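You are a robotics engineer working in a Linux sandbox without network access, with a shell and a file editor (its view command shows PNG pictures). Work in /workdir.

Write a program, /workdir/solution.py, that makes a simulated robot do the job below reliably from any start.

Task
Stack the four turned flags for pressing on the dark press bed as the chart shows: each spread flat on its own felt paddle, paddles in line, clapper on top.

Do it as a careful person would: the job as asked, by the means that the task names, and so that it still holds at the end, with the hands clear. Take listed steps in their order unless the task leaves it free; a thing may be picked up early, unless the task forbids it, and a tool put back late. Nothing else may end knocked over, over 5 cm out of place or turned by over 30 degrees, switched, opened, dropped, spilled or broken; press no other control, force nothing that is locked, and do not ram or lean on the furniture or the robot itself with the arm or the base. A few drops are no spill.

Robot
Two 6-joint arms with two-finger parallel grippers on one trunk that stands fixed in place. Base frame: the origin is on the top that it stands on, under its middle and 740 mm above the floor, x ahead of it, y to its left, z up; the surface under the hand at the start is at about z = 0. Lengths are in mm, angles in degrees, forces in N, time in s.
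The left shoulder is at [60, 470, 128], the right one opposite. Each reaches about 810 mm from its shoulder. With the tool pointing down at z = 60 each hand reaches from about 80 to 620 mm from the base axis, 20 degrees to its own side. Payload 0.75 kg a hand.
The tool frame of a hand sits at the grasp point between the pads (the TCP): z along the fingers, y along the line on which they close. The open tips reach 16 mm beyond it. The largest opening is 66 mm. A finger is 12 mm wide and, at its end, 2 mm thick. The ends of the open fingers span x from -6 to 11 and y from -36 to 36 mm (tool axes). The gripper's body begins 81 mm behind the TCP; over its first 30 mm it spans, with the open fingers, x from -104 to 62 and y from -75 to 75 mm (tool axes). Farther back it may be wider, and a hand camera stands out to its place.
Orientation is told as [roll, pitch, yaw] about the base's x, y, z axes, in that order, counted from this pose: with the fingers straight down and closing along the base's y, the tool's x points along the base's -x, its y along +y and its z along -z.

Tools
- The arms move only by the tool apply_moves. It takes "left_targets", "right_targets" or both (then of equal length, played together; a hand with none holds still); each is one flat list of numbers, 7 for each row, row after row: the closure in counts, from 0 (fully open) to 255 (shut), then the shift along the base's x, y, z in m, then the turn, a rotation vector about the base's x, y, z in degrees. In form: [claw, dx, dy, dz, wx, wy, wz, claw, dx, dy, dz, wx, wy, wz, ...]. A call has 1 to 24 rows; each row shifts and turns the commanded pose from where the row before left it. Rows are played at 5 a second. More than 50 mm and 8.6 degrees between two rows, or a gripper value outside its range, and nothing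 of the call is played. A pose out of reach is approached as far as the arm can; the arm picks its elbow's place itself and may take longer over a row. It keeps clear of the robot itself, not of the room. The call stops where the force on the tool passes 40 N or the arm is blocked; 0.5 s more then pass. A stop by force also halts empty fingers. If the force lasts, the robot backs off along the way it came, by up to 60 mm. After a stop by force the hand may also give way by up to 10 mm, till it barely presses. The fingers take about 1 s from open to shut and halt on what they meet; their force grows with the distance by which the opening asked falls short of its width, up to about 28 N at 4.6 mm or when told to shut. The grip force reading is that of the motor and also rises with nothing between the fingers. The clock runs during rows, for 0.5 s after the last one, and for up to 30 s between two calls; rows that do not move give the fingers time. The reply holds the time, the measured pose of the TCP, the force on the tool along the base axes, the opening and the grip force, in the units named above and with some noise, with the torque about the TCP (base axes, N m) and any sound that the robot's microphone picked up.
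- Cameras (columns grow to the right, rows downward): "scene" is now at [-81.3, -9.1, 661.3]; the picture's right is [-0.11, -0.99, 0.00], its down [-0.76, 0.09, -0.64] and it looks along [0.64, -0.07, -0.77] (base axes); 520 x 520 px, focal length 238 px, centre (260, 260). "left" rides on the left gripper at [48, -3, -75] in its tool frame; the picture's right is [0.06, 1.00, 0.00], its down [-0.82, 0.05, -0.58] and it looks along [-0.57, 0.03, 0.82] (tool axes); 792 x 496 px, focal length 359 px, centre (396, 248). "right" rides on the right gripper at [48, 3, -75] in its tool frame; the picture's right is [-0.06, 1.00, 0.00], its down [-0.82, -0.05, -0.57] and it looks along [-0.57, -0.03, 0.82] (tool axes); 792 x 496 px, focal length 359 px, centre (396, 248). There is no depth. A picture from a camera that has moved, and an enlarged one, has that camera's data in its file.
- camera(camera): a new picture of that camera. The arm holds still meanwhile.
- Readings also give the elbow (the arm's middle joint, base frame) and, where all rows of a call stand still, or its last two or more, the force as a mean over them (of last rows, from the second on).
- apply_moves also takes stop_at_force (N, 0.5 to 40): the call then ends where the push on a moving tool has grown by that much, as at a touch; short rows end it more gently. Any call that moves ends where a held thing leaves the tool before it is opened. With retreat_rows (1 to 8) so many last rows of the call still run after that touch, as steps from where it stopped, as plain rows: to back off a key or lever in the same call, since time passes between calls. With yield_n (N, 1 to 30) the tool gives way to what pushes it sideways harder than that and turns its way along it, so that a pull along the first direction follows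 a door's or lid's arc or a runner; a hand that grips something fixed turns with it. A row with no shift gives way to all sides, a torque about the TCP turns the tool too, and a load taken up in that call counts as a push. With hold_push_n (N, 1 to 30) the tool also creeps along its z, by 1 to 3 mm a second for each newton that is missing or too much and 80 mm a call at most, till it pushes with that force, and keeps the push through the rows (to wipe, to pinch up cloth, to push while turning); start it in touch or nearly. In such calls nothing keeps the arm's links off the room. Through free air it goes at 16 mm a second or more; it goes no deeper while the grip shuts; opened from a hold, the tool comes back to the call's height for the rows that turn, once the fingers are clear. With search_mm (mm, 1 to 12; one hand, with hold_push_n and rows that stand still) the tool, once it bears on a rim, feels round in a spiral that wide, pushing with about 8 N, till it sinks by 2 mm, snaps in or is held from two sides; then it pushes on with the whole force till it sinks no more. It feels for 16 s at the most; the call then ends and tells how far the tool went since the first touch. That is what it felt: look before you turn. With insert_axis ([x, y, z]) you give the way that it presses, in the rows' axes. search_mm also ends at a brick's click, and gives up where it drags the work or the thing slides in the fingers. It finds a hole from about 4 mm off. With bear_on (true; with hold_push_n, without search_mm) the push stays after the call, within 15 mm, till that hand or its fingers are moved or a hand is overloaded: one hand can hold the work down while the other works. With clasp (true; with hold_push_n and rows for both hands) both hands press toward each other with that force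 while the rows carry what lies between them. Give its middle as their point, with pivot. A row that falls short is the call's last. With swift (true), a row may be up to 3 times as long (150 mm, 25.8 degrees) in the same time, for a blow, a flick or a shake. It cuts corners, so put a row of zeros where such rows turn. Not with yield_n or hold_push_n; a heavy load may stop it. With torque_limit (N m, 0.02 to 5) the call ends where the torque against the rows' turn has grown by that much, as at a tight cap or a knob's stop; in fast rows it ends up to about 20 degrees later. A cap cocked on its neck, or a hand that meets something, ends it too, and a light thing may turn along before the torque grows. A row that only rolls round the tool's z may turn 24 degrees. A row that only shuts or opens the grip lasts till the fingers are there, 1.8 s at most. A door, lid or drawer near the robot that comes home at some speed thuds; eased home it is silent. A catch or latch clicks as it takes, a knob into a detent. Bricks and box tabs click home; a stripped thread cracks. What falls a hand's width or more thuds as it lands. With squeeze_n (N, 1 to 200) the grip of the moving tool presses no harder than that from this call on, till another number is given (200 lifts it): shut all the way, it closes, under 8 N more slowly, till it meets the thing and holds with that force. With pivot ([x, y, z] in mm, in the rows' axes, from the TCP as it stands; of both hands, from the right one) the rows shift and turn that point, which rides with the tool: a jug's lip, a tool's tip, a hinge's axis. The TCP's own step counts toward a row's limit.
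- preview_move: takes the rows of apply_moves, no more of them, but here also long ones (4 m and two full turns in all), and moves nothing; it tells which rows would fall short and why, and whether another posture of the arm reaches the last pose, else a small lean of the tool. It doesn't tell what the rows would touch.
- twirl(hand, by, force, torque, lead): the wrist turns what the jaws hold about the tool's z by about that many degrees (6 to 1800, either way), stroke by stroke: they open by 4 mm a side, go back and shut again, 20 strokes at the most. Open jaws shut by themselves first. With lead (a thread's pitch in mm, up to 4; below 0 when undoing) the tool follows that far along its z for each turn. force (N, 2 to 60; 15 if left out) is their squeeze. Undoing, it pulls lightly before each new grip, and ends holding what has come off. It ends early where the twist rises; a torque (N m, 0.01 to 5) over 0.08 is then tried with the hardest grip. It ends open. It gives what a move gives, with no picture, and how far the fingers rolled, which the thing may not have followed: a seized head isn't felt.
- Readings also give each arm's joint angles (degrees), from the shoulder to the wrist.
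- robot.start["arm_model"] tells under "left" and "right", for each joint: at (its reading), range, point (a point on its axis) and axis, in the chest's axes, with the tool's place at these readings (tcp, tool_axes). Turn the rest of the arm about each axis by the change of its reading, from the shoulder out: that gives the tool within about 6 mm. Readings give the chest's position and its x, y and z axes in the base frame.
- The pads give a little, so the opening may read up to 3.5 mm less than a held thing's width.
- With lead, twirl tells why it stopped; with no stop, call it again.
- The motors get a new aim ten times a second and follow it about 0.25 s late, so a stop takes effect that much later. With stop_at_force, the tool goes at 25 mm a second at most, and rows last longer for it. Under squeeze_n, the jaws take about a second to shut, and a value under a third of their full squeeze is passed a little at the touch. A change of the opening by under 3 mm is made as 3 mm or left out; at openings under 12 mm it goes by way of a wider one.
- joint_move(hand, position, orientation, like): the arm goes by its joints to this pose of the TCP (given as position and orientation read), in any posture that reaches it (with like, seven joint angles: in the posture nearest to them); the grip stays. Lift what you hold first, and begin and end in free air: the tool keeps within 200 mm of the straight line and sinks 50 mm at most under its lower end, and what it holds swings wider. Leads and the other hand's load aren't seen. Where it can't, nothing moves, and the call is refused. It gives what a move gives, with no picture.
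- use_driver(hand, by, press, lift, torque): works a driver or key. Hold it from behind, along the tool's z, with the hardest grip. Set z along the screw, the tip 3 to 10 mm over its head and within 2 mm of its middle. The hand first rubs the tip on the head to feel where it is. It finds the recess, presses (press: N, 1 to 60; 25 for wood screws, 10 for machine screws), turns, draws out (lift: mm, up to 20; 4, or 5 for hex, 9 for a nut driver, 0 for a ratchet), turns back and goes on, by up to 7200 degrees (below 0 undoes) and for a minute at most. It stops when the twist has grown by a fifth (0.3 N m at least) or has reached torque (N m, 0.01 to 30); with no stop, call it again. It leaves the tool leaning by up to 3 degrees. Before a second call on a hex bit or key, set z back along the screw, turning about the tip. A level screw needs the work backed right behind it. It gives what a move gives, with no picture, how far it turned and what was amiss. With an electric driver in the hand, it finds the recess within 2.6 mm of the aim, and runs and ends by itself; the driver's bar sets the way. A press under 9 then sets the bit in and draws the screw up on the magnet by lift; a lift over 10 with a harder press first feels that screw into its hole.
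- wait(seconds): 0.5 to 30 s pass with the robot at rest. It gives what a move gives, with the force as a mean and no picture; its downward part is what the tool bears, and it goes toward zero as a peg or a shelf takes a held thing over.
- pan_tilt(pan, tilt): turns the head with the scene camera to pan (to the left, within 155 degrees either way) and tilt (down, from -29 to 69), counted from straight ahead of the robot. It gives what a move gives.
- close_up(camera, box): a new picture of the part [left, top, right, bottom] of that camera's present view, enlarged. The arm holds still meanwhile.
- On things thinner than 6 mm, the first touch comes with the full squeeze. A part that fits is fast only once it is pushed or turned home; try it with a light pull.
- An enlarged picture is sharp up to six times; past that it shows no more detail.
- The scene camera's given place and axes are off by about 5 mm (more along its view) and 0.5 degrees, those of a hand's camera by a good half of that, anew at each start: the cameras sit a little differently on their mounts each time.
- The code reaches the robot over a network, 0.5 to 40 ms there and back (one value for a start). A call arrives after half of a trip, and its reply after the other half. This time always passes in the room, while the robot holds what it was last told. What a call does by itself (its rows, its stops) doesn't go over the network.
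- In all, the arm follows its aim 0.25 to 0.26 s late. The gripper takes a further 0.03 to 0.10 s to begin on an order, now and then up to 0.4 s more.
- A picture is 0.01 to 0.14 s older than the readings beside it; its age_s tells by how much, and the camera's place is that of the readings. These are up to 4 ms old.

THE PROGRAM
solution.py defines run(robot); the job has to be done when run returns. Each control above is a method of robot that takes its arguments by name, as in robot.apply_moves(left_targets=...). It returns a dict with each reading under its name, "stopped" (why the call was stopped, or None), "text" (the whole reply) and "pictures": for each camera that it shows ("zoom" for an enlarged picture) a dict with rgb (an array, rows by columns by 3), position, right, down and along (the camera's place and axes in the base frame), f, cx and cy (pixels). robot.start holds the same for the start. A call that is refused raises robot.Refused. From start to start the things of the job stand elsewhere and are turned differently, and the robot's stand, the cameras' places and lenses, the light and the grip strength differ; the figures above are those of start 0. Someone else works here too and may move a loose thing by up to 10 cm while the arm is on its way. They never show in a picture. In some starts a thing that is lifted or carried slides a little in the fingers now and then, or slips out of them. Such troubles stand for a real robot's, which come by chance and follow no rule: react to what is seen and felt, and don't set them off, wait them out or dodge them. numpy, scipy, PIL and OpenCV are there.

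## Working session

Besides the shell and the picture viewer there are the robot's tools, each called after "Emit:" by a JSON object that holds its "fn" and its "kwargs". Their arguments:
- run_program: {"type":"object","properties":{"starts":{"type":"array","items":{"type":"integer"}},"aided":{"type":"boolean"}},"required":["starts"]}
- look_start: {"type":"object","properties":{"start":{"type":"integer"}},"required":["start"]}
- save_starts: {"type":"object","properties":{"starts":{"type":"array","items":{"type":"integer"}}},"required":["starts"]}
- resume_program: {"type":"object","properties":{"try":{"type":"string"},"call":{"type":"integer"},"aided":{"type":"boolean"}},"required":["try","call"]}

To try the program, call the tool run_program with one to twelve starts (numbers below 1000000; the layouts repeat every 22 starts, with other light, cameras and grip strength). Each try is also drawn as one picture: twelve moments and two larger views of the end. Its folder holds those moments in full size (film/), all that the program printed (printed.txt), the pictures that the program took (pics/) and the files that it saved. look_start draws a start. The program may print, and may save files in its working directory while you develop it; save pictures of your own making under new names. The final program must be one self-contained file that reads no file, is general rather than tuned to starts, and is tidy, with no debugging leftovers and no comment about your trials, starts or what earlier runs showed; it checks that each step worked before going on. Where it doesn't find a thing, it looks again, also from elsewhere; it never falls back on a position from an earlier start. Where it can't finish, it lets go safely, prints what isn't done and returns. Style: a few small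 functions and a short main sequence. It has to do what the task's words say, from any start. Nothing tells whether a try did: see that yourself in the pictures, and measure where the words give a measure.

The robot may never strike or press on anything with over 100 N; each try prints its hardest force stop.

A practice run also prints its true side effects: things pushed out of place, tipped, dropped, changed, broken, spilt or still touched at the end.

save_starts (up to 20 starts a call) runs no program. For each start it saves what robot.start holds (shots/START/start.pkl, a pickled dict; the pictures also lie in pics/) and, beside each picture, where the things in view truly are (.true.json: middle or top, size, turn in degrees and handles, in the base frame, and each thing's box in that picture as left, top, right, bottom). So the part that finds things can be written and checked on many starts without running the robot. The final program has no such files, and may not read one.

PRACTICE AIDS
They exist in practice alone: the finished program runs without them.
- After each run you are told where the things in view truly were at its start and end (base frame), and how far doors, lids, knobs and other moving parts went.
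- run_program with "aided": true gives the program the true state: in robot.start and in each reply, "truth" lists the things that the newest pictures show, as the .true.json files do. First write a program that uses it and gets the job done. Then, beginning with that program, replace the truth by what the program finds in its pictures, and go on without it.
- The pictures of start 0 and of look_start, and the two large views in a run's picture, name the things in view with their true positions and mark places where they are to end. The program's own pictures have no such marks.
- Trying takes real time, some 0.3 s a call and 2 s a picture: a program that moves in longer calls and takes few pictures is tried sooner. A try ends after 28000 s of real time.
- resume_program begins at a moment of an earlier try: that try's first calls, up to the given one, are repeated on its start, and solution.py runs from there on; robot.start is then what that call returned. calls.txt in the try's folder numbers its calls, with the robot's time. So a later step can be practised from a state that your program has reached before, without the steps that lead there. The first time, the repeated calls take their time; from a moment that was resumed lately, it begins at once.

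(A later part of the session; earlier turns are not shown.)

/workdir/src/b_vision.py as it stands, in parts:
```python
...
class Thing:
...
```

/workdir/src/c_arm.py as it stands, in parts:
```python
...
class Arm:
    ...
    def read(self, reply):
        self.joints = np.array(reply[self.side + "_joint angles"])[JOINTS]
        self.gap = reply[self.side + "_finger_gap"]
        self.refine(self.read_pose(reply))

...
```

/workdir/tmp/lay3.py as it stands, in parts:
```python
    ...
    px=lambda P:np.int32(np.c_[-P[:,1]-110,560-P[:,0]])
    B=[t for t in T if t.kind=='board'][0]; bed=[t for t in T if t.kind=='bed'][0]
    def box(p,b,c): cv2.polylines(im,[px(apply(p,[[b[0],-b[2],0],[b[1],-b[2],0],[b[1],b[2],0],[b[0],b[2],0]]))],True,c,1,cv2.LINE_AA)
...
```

View /workdir/tmp/a.png

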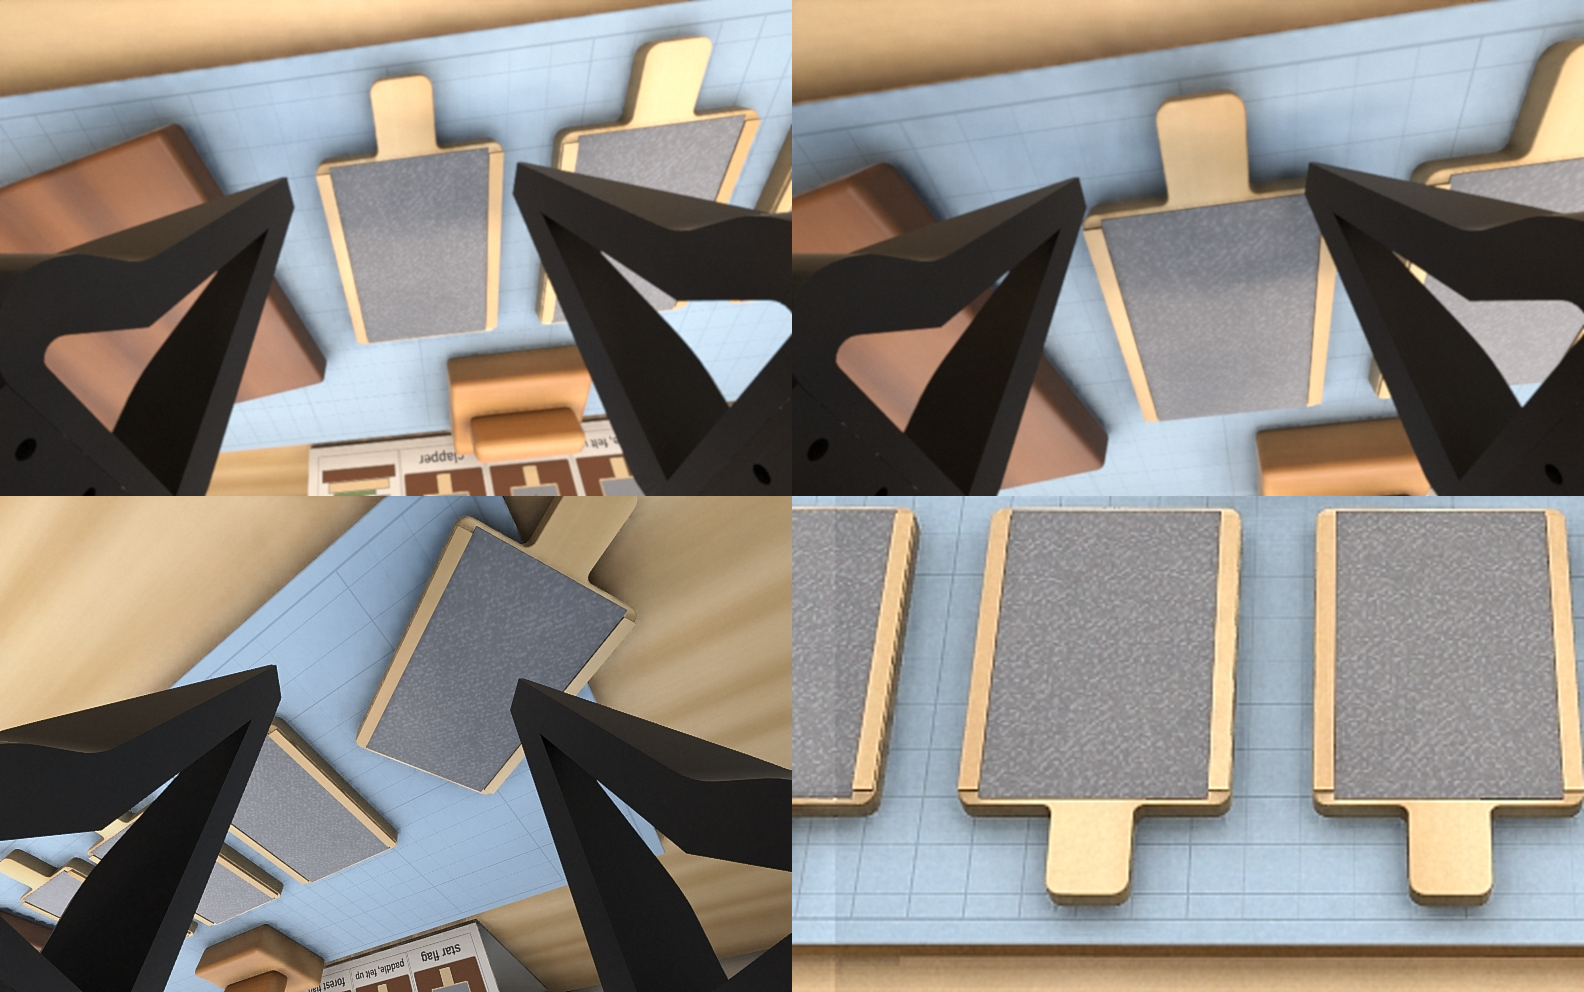

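```bash
cd /workdir && python3 - <<'E'
s=open('tmp/lay3.py').read()
s=s.replace("B=[t for t in T if t.kind=='board'][0]; bed","B=([t for t in T if t.kind=='board']+[Thing('board',np.eye(4))])[0]; bed")
open('tmp/lay3.py','w').write(s)
E
python3 tmp/lay3.py
```

```text
0 [0. 0.] [('deer', [387.0, -505.0], 0), ('star', [388.0, -394.0], 0)]
1 [351. 107.] [('deer', [36.0, -562.0], 0)]
2 [341.  35.] [('deer', [55.0, -539.0], 0), ('star', [54.0, -428.0], 0)]
4 [0. 0.] [('deer', [387.0, -505.0], 0), ('star', [388.0, -394.0], 0)]
5 [0. 0.] [('deer', [387.0, -505.0], 0), ('star', [388.0, -394.0], 0)]
6 [337.  42.] [('deer', [50.0, -547.0], 0), ('star', [51.0, -436.0], 0)]
13 [0. 0.] [('deer', [387.0, -505.0], 0), ('star', [388.0, -394.0], 0)]
15 [0. 0.] [('deer', [387.0, -505.0], 0), ('star', [388.0, -394.0], 0)]
16 [0. 0.] [('deer', [387.0, -505.0], 0), ('star', [388.0, -394.0], 0)]
18 [0. 0.] [('deer', [387.0, -505.0], 0), ('star', [388.0, -394.0], 0)]
19 [339. 102.] [('deer', [48.0, -557.0], 0), ('star', [49.0, -446.0], 0)]
7 [0. 0.] [('deer', [387.0, -505.0], 0), ('star', [388.0, -394.0], 0)]
```

View /workdir/tmp/a.png

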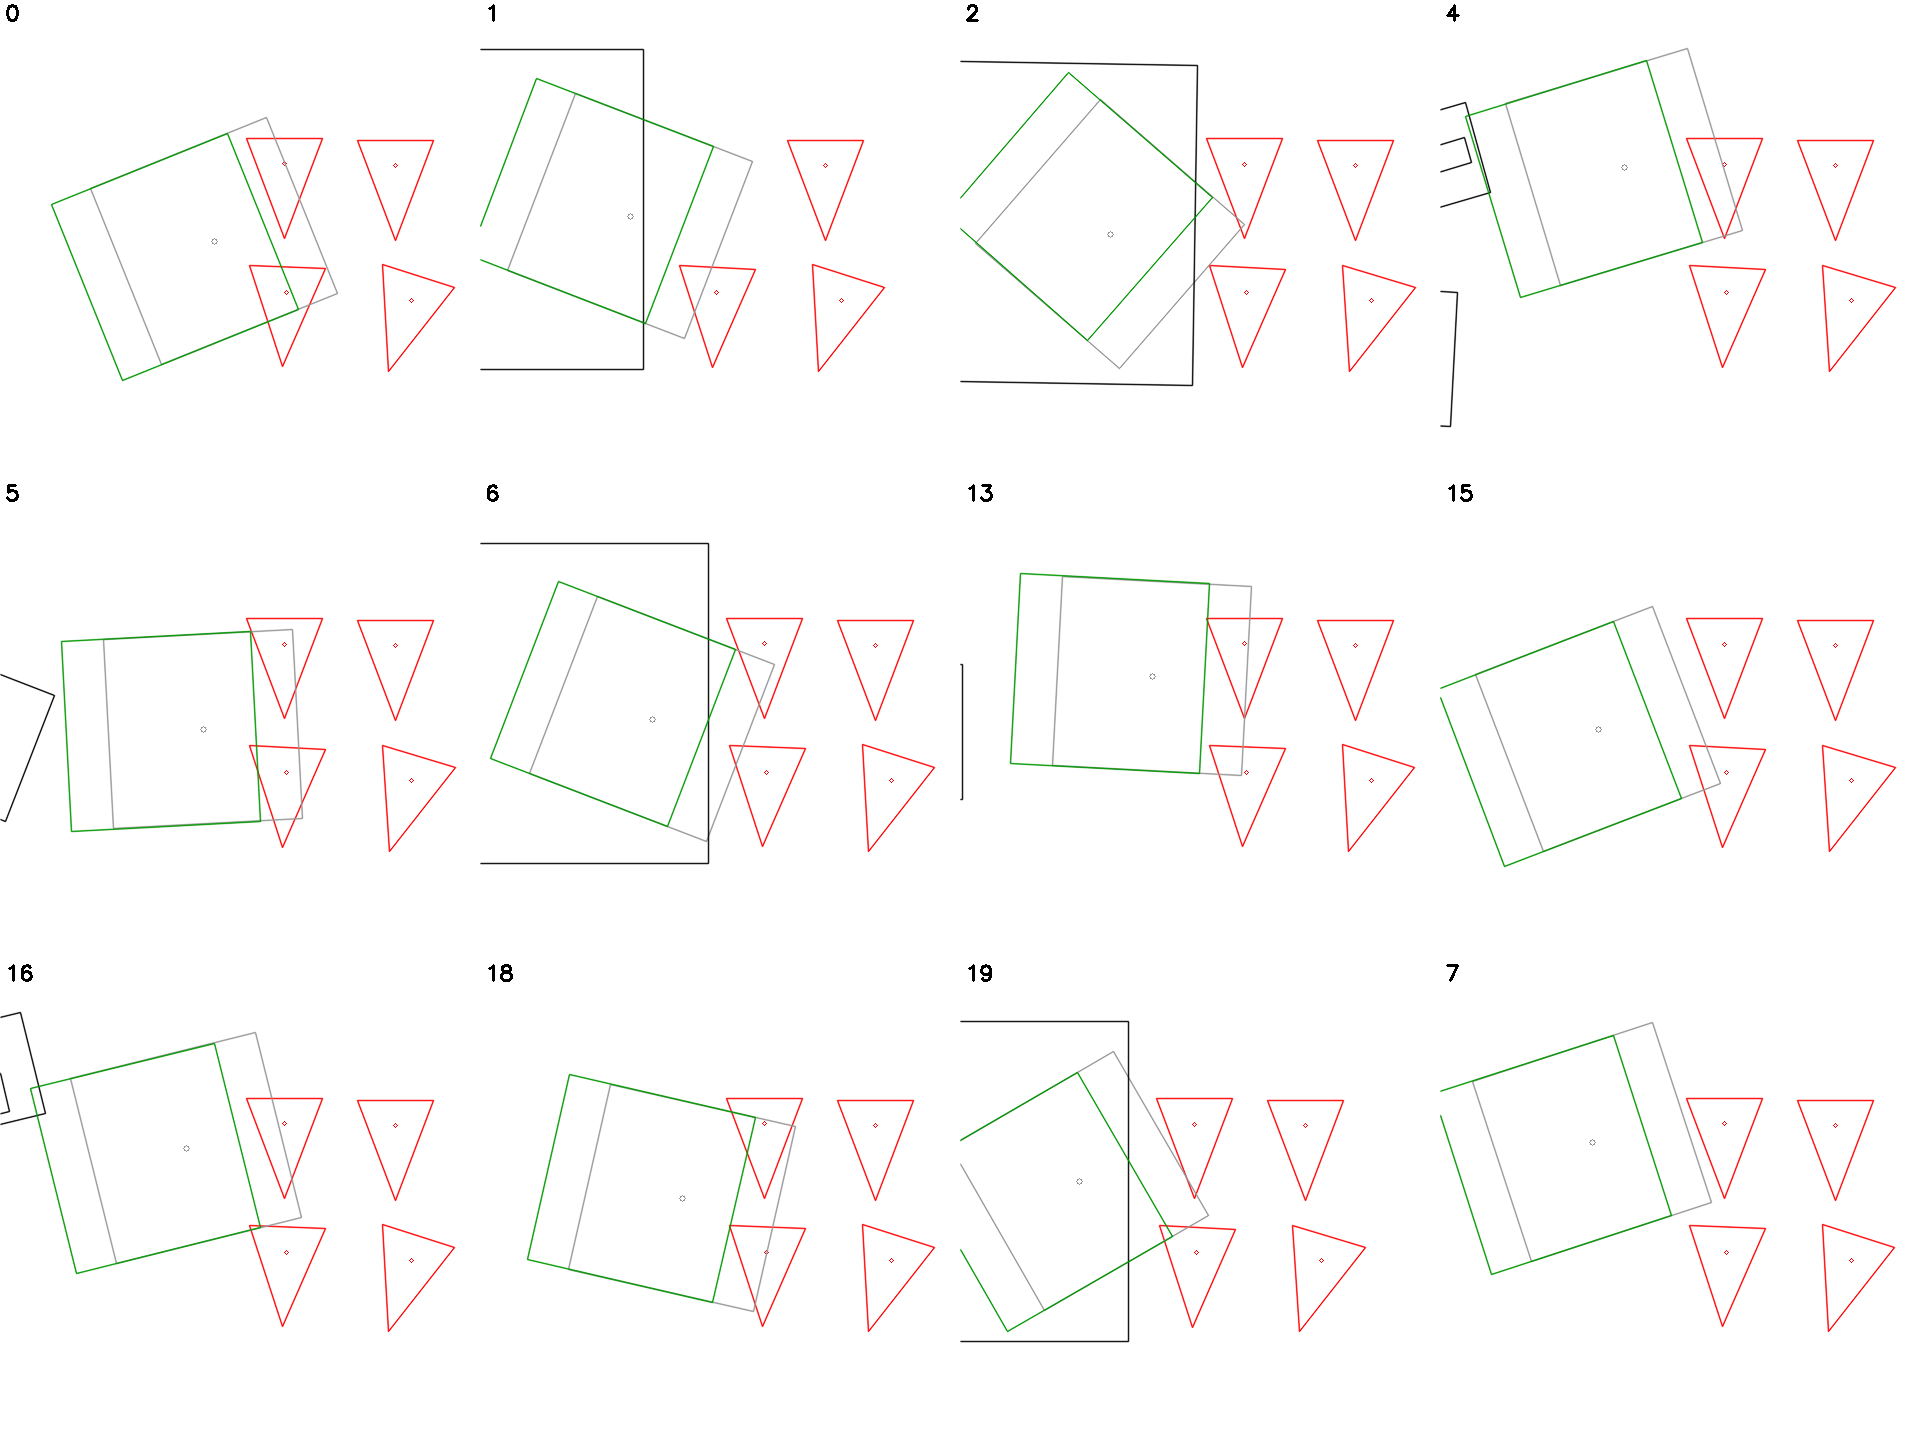

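```bash
cd /workdir && cat dev/e4.py; cat dev/base.py | head -60; cat runs/011_start0/calls.txt | head -5; ls runs/011_start0 runs/011_start0/pics | head -30
```

```text
def run(robot):
    robot=Log(robot); A=Arm(robot,'right'); K=Kin(robot.start,'right'); rec=[]; rng=np.random.default_rng(0)
    for p in ([330,-250,120],[230,-40,120]):
        A.last=robot.joint_move(hand='right',position=p,orientation=[0,0,0]); A.cp=np.array(p,float); A.cR=tool(0)
        q0=K.ik(A.cp,A.cR,np.array(A.last['right_joint angles'])[J]); sg=np.array([1,1,-1,1,1,1])
        seq=[q0+sg*x for x in np.r_[np.arange(0,3,.3),np.arange(3,-3,-.3),np.arange(-3,0.1,.3)]]
        seq+=[q0+rng.uniform(-2,2,6) for i in range(25)]
        for i,q in enumerate(seq):
            pp,R=K.fk(q); A.go(pp,R,step=45)
            rec.append((q,K.ik(A.p,A.R,q),A.F,A.last['right_ft_torque'],A.last['time_s'],0))
            if i%10==9:
                A.last=robot.wait(seconds=2); rec.append((q,K.ik(A.p,A.R,q),A.F,A.last['right_ft_torque'],A.last['time_s'],1))
    pickle.dump(rec,open('rec.pkl','wb'))
import numpy as np, cv2, pickle
from scipy.spatial.transform import Rotation as Rot
R0=np.diag([-1.,1,-1])
def rpy(r,p,y): return Rot.from_euler('xyz',[r,p,y],degrees=True).as_matrix()@R0
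def Rz(a): return Rot.from_euler('z',a,degrees=True).as_matrix()
def tool(yaw,lean=0): return Rz(yaw)@Rot.from_euler('y',-lean,degrees=True).as_matrix()@R0
np.set_printoptions(precision=1,suppress=True,linewidth=200)
class Arm:
    def __init__(s,robot,side):
        s.r=robot; s.side=side; s.last=robot.start; s.claw=0 if s.last[side+'_finger_gap']>60 else 255
        s.cp=s.p.copy(); s.cR=s.R.copy()
    @property
    def p(s): return np.array(s.last[s.side+'_position'],float)
    @property
    def R(s): return rpy(*s.last[s.side+'_orientation'])
    @property
    def F(s): return np.array(s.last[s.side+'_contact_force'],float)
    @property
    def gap(s): return s.last[s.side+'_finger_gap']
    def play(s,rows,**k):
        s.last=s.r.apply_moves(**{s.side+'_targets':[float(x) for r in rows for x in r]},**k); return s.last
    def go(s,p,R=None,step=40,ang=8,rest=0,**k):
        R=s.cR if R is None else R
        d=np.array(p,float)-s.cp; w=Rot.from_matrix(R@s.cR.T).as_rotvec(degrees=True)
        n=int(max(1,np.ceil(np.linalg.norm(d)/step),np.ceil(np.linalg.norm(w)/ang)))
        rows=[[s.claw,*(d/n/1000),*(w/n)]]*n+[[s.claw,0,0,0,0,0,0]]*rest
        for i in range(0,len(rows),24):
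            s.play(rows[i:i+24],**k)
            if s.last['stopped']:
                print('STOP',s.last['stopped']); s.cp=s.p.copy(); s.cR=s.R.copy(); return False
        s.cp=np.array(p,float); s.cR=R; return True
    def by(s,d,**k): return s.go(s.cp+np.array(d,float),**k)
    def settle(s,p,R,n=2):
        s.go(p,R,rest=1)
        for i in range(n):
            e=np.array(p)-s.p; w=Rot.from_matrix(R@s.R.T)
            s.go(s.cp+e,w.as_matrix()@s.cR,rest=1)
    def grip(s,c,n=1,**k):
        s.claw=c; return s.play([[c,0,0,0,0,0,0]]*n,**k)
    def say(s,t=''):
        l=s.last; h=s.side
        print(t,'t',l['time_s'],'p',s.p,'cmd',s.cp,'o',l[h+'_orientation'],'F',s.F,'gap',s.gap,l[h+'_finger_force'],l.get(h+'_mean force',''),l.get('sound',''))
def things(r,name): return [t for t in r['truth'] if name in t['name']]
def proj(c,P):
    d=np.asarray(P,float)-c['position']; z=d@c['along']
    return np.stack([c['cx']+c['f']*(d@c['right'])/z,c['cy']+c['f']*(d@c['down'])/z],-1)
def zoom_at(robot,cam,P,half=45):
    u,v=proj(cam,P); return robot.close_up(camera='scene',box=[int(u-half),int(v-half),int(u+half),int(v+half)])
class Log:
    def __init__(s,robot): s.r=robot; s.start=robot.start; s.Refused=robot.Refused; s.log=[('start',{},robot.start)]
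    def __getattr__(s,n):
        def f(**k):
            r=getattr(s.r,n)(**k); s.log.append((n,k,r)); return r
        return f
    def save(s): pickle.dump(s.log,open('log.pkl','wb'))
1 1.4 s apply_moves
2 2.5 s apply_moves
3 3.6 s pan_tilt
4 3.6 s camera
5 3.7 s close_up
runs/011_start0:
calls.txt
dev.txt
film
film.png
pics
printed.txt
solution.py

runs/011_start0/pics:
000_left.json
000_left.png
000_right.json
000_right.png
000_scene.json
000_scene.png
004_scene.json
004_scene.png
005_zoom.json
005_zoom.png
006_zoom.json
006_zoom.png
007_zoom.json
007_zoom.png
015_right.json
015_right.png
020_right.json
020_right.png
026_right.json
026_right.png
```

```bash
cd /workdir && cat dev/e3.py; ls runs/008_start9; cat runs/008_start9/printed.txt | cut -c1-170 | head -30
```

```text
def run(robot):
    robot=Log(robot)
    A=Arm(robot,'right'); L=Arm(robot,'left'); cam=robot.start['pictures']['scene']
    L.go([350,470,280],tool(0))
    A.go([300,-520,300],tool(0))
    for t in things(robot.start,'paddle')+things(robot.start,'clapper')+things(robot.start,'bed'):
        zoom_at(robot,cam,t['centre'],44)
    zoom_at(robot,cam,[330,-460,0],44)
    for p,yaw,lean in [([300,-480,220],0,0),([420,-440,160],0,0),([400,-440,160],90,0),([330,-440,160],170,0),([330,-440,160],-70,0),
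              ([300,-250,220],0,0),([250,-200,140],0,0),([330,-220,220],90,0),([330,-220,220],180,0),([330,-220,200],-30,0),
              ([230,-40,160],0,0),([230,-40,100],0,0),([260,0,160],90,0),([300,0,160],180,0),([440,20,180],0,0),([440,20,180],90,0),([160,-40,70],0,35)]:
        R=tool(yaw,lean)
        if abs(yaw-getattr(A,'yaw',0))>150: A.go(p,tool((yaw+A.yaw)/2))
        A.yaw=yaw
        A.go(p,R,rest=1); A.say(str(yaw)); robot.camera(camera='right')
    A.go([300,-250,250],tool(0))
    for p,yaw in [([260,380,180],0),([260,380,180],80),([260,380,180],-90),([260,200,160],0),([300,60,160],-90),([230,0,160],0)]:
        if abs(yaw-getattr(L,'yaw',0))>150: L.go(p,tool((yaw+L.yaw)/2))
        L.yaw=yaw
        L.go(p,tool(yaw),rest=1); L.say(str(yaw)); robot.camera(camera='left')
    robot.save()
calls.txt
film
film.png
pics
printed.txt
rec.pkl
solution.py
```

```bash
cd /workdir && sed -n '/^def run/,$p' runs/006_start9/solution.py; cut -c1-150 runs/006_start9/printed.txt | head -24
```

```text
def run(robot):
    A=Arm(robot,'right'); cam=robot.start['pictures']['scene']
    trial(robot,A,cam,'deer',190,8,0,5)
    trial(robot,A,cam,'star',140,12,0,5)
    trial(robot,A,cam,'holly',170,8,90,5)
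== deer 190 8 0 5
[[ 420. -543.    1.]
 [ 420. -467.    1.]
 [ 320. -505.    1.]]
settled t 4.0 p [ 392.6 -504.1   33.5] cmd [ 396.7 -506.7   31.1] o [0.1, 0.0, -0.1] F [-1.5  0.7  3.5] gap 17.3 0.1  
touch t 5.7 p [ 397.9 -505.6   17.5] cmd [ 396.7 -506.7    6.1] o [0.0, -1.3, 0.0] F [-0.9  0.6 22.4] gap 17.0 0.2  
push t 7.3 p [ 395.1 -505.6   18. ] cmd [ 396.7 -506.7    6.1] o [0.0, -0.5, 0.0] F [1.  0.3 5.7] gap 17.3 0.1 [1.18, 0.09, 10.12] 
grip t 13.8 p [ 395.6 -505.8   17.7] cmd [ 396.7 -506.7    6.1] o [0.0, -0.7, 0.0] F [ 0.6 -0.5  9. ] gap 0.0 13.2 [0.32, 0.26, 8.9] 
    [([395.0, -497.0, 1.0], [[421.0, -534.0, 1.0], [419.0, -458.0, 1.0], [322.0, -503.0, 0.0]], 5.0, 1.0)]
lift t 16.8 p [ 390.6 -504.7  103. ] cmd [ 395.6 -505.8  117.7] o [0.3, 1.9, 0.0] F [-0.2  0.5 -4.3] gap 0.0 13.6 [0.25, -0.05, -5.35] 
    [([388.0, -495.0, 1.0], [[414.0, -533.0, 1.0], [414.0, -457.0, 1.0], [314.0, -497.0, 0.0]], 2.0, 1.0)]
down t 19.8 p [ 396.  -506.4   17.9] cmd [ 395.6 -505.8   17.7] o [0.0, -0.3, -0.1] F [ 2.8 -1.2  5.2] gap 0.0 13.4 [1.07, -0.31, 4.6] 
    [([388.0, -495.0, 1.0], [[414.0, -533.0, 1.0], [414.0, -457.0, 1.0], [315.0, -497.0, 0.0]], 2.0, 1.0)]
open t 20.8 p [ 396.4 -504.6   17.7] cmd [ 395.6 -505.8   17.7] o [0.1, -0.4, 0.0] F [ 0.   1.3 11.6] gap 16.5 0.0 [0.26, 1.19, 10.41] 
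lift t 23.3 p [ 390.  -504.4   83.2] cmd [ 395.6 -505.8   97.7] o [0.3, 2.0, 0.0] F [ 0.6 -0.8 -6.1] gap 17.0 0.0 [0.51, 0.19, -5.65] 
    [([380.0, -502.0, 1.0], [[408.0, -539.0, 1.0], [406.0, -464.0, 1.0], [307.0, -504.0, 0.0]], 2.0, 1.0)]
== star 140 12 0 5
[[ 422. -432.    1.]
 [ 420. -356.    1.]
 [ 322. -394.    0.]]
settled t 26.5 p [ 399.5 -393.8   33.4] cmd [ 400.  -394.3   36.1] o [0.0, -0.4, 0.0] F [ 1.8 -0.5  4.2] gap 30.1 0.1  
touch t 28.2 p [ 401.9 -393.2   17.4] cmd [ 400.  -394.3   11.1] o [0.2, -1.3, -0.2] F [ 0.1  0.4 23.3] gap 30.1 0.0  
push t 29.8 p [ 399.2 -394.3   17.8] cmd [ 400.  -394.3   11.1] o [0.0, -0.5, 0.0] F [0.6 0.6 4.6] gap 29.9 0.0 [1.28, 0.17, 9.66] 
grip t 36.3 p [ 399.5 -394.1   17.2] cmd [ 400.  -394.3   11.1] o [0.1, -0.7, 0.0] F [ 1.2 -0.9  9.7] gap 0.3 0.2 [1.18, -0.42, 8.83] 
```

```bash
cd /workdir && sed -n '/^def trial/,/^def run/p' runs/006_start9/solution.py; cut -c1-150 runs/006_start9/printed.txt | sed -n '/== holly/,$p'
```

```text
def trial(robot,A,cam,name,claw,off,yaw,push):
    print('==',name,claw,off,yaw,push)
    f=things(robot.start,name)[0]; C=np.array(f['own_corners'][:3]); c=C.mean(0); print(C)
    h=c+[off,0,0]
    R=tool(yaw)
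    A.claw=claw
    A.go([h[0],h[1],80],R)
    A.settle([h[0],h[1],35],R,1); A.say('settled')
    A.by([0,0,-25],step=5,rest=1); A.say('touch')
    A.grip(claw,5,hold_push_n=push); A.say('push')
    A.grip(255,6,hold_push_n=push); A.say('grip')
    robot.camera(camera='right'); fl(zoom_at(robot,cam,h,40),name)
    A.cp=A.p
    A.by([0,0,100],step=10,rest=2); A.say('lift')
    robot.camera(camera='right'); fl(zoom_at(robot,cam,h+[0,0,70],40),name)
    A.by([0,0,-100],step=10,rest=2); A.say('down')
    fl(zoom_at(robot,cam,h,40),name)
    A.grip(claw,1); A.say('open')
    A.by([0,0,80],step=10,rest=2); A.say('lift')
    fl(zoom_at(robot,cam,h,40),name)
def run(robot):
== holly 170 8 90 5
[[ 291. -435.    1.]
 [ 294. -360.    1.]
 [ 193. -393.    0.]]
settled t 51.0 p [ 267.2 -396.4   34. ] cmd [ 267.1 -395.5   35.6] o [0.0, -0.1, 89.9] F [-1.7 -1.1  1.3] gap 22.2 0.1  
touch t 52.7 p [ 270.9 -394.5   16.9] cmd [ 267.1 -395.5   10.6] o [-1.2, -0.5, 89.9] F [-4.8 -1.6 33. ] gap 22.2 0.7  
push t 54.2 p [ 267.1 -395.6   17.5] cmd [ 267.1 -395.5   10.6] o [-0.1, -0.1, 89.9] F [ 1.5 -1.   7.1] gap 22.2 0.6 [0.93, 0.13, 12.54] 
grip t 60.8 p [ 267.2 -395.5   17.4] cmd [ 267.1 -395.5   10.6] o [-0.2, -0.1, 90.0] F [1.2 0.6 8. ] gap 3.7 4.1 [2.34, -0.35, 8.95] 
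    [([267.0, -396.0, 2.0], [[287.0, -431.0, 1.0], [290.0, -362.0, 1.0], [204.0, -396.0, 0.0]], 10.0, 0.96)]
lift t 63.8 p [ 263.5 -396.4  107.4] cmd [ 267.2 -395.5  117.4] o [1.5, 0.5, 90.0] F [ 1.2  1.3 -7.6] gap 3.5 3.4 [0.97, 0.63, -5.78] 
    [([262.0, -394.0, 80.0], [[272.0, -431.0, 76.0], [276.0, -358.0, 78.0], [236.0, -392.0, 33.0]], 101.0, 0.54)]
down t 66.8 p [ 266.2 -396.1   17.5] cmd [ 267.2 -395.5   17.4] o [-0.2, -0.1, 89.9] F [0.5 1.2 7.9] gap 3.5 3.8 [0.8, -0.16, 5.12] 
    [([265.0, -397.0, 2.0], [[285.0, -433.0, 1.0], [289.0, -362.0, 1.0], [202.0, -395.0, 0.0]], 11.0, 0.95)]
open t 67.8 p [ 266.  -396.1   17.4] cmd [ 267.2 -395.5   17.4] o [-0.2, -0.1, 89.9] F [2.  1.7 9.9] gap 21.0 0.1 [1.33, 0.0, 9.03] 
lift t 70.3 p [ 262.3 -397.6   87. ] cmd [ 267.2 -395.5   97.4] o [1.6, 0.6, 89.8] F [ 1.1  0.2 -5.7] gap 21.4 0.0 [0.79, 0.24, -6.32] 
    [([264.0, -397.0, 1.0], [[286.0, -437.0, 1.0], [293.0, -362.0, 1.0], [193.0, -391.0, 0.0]], 6.0, 1.0)]
```

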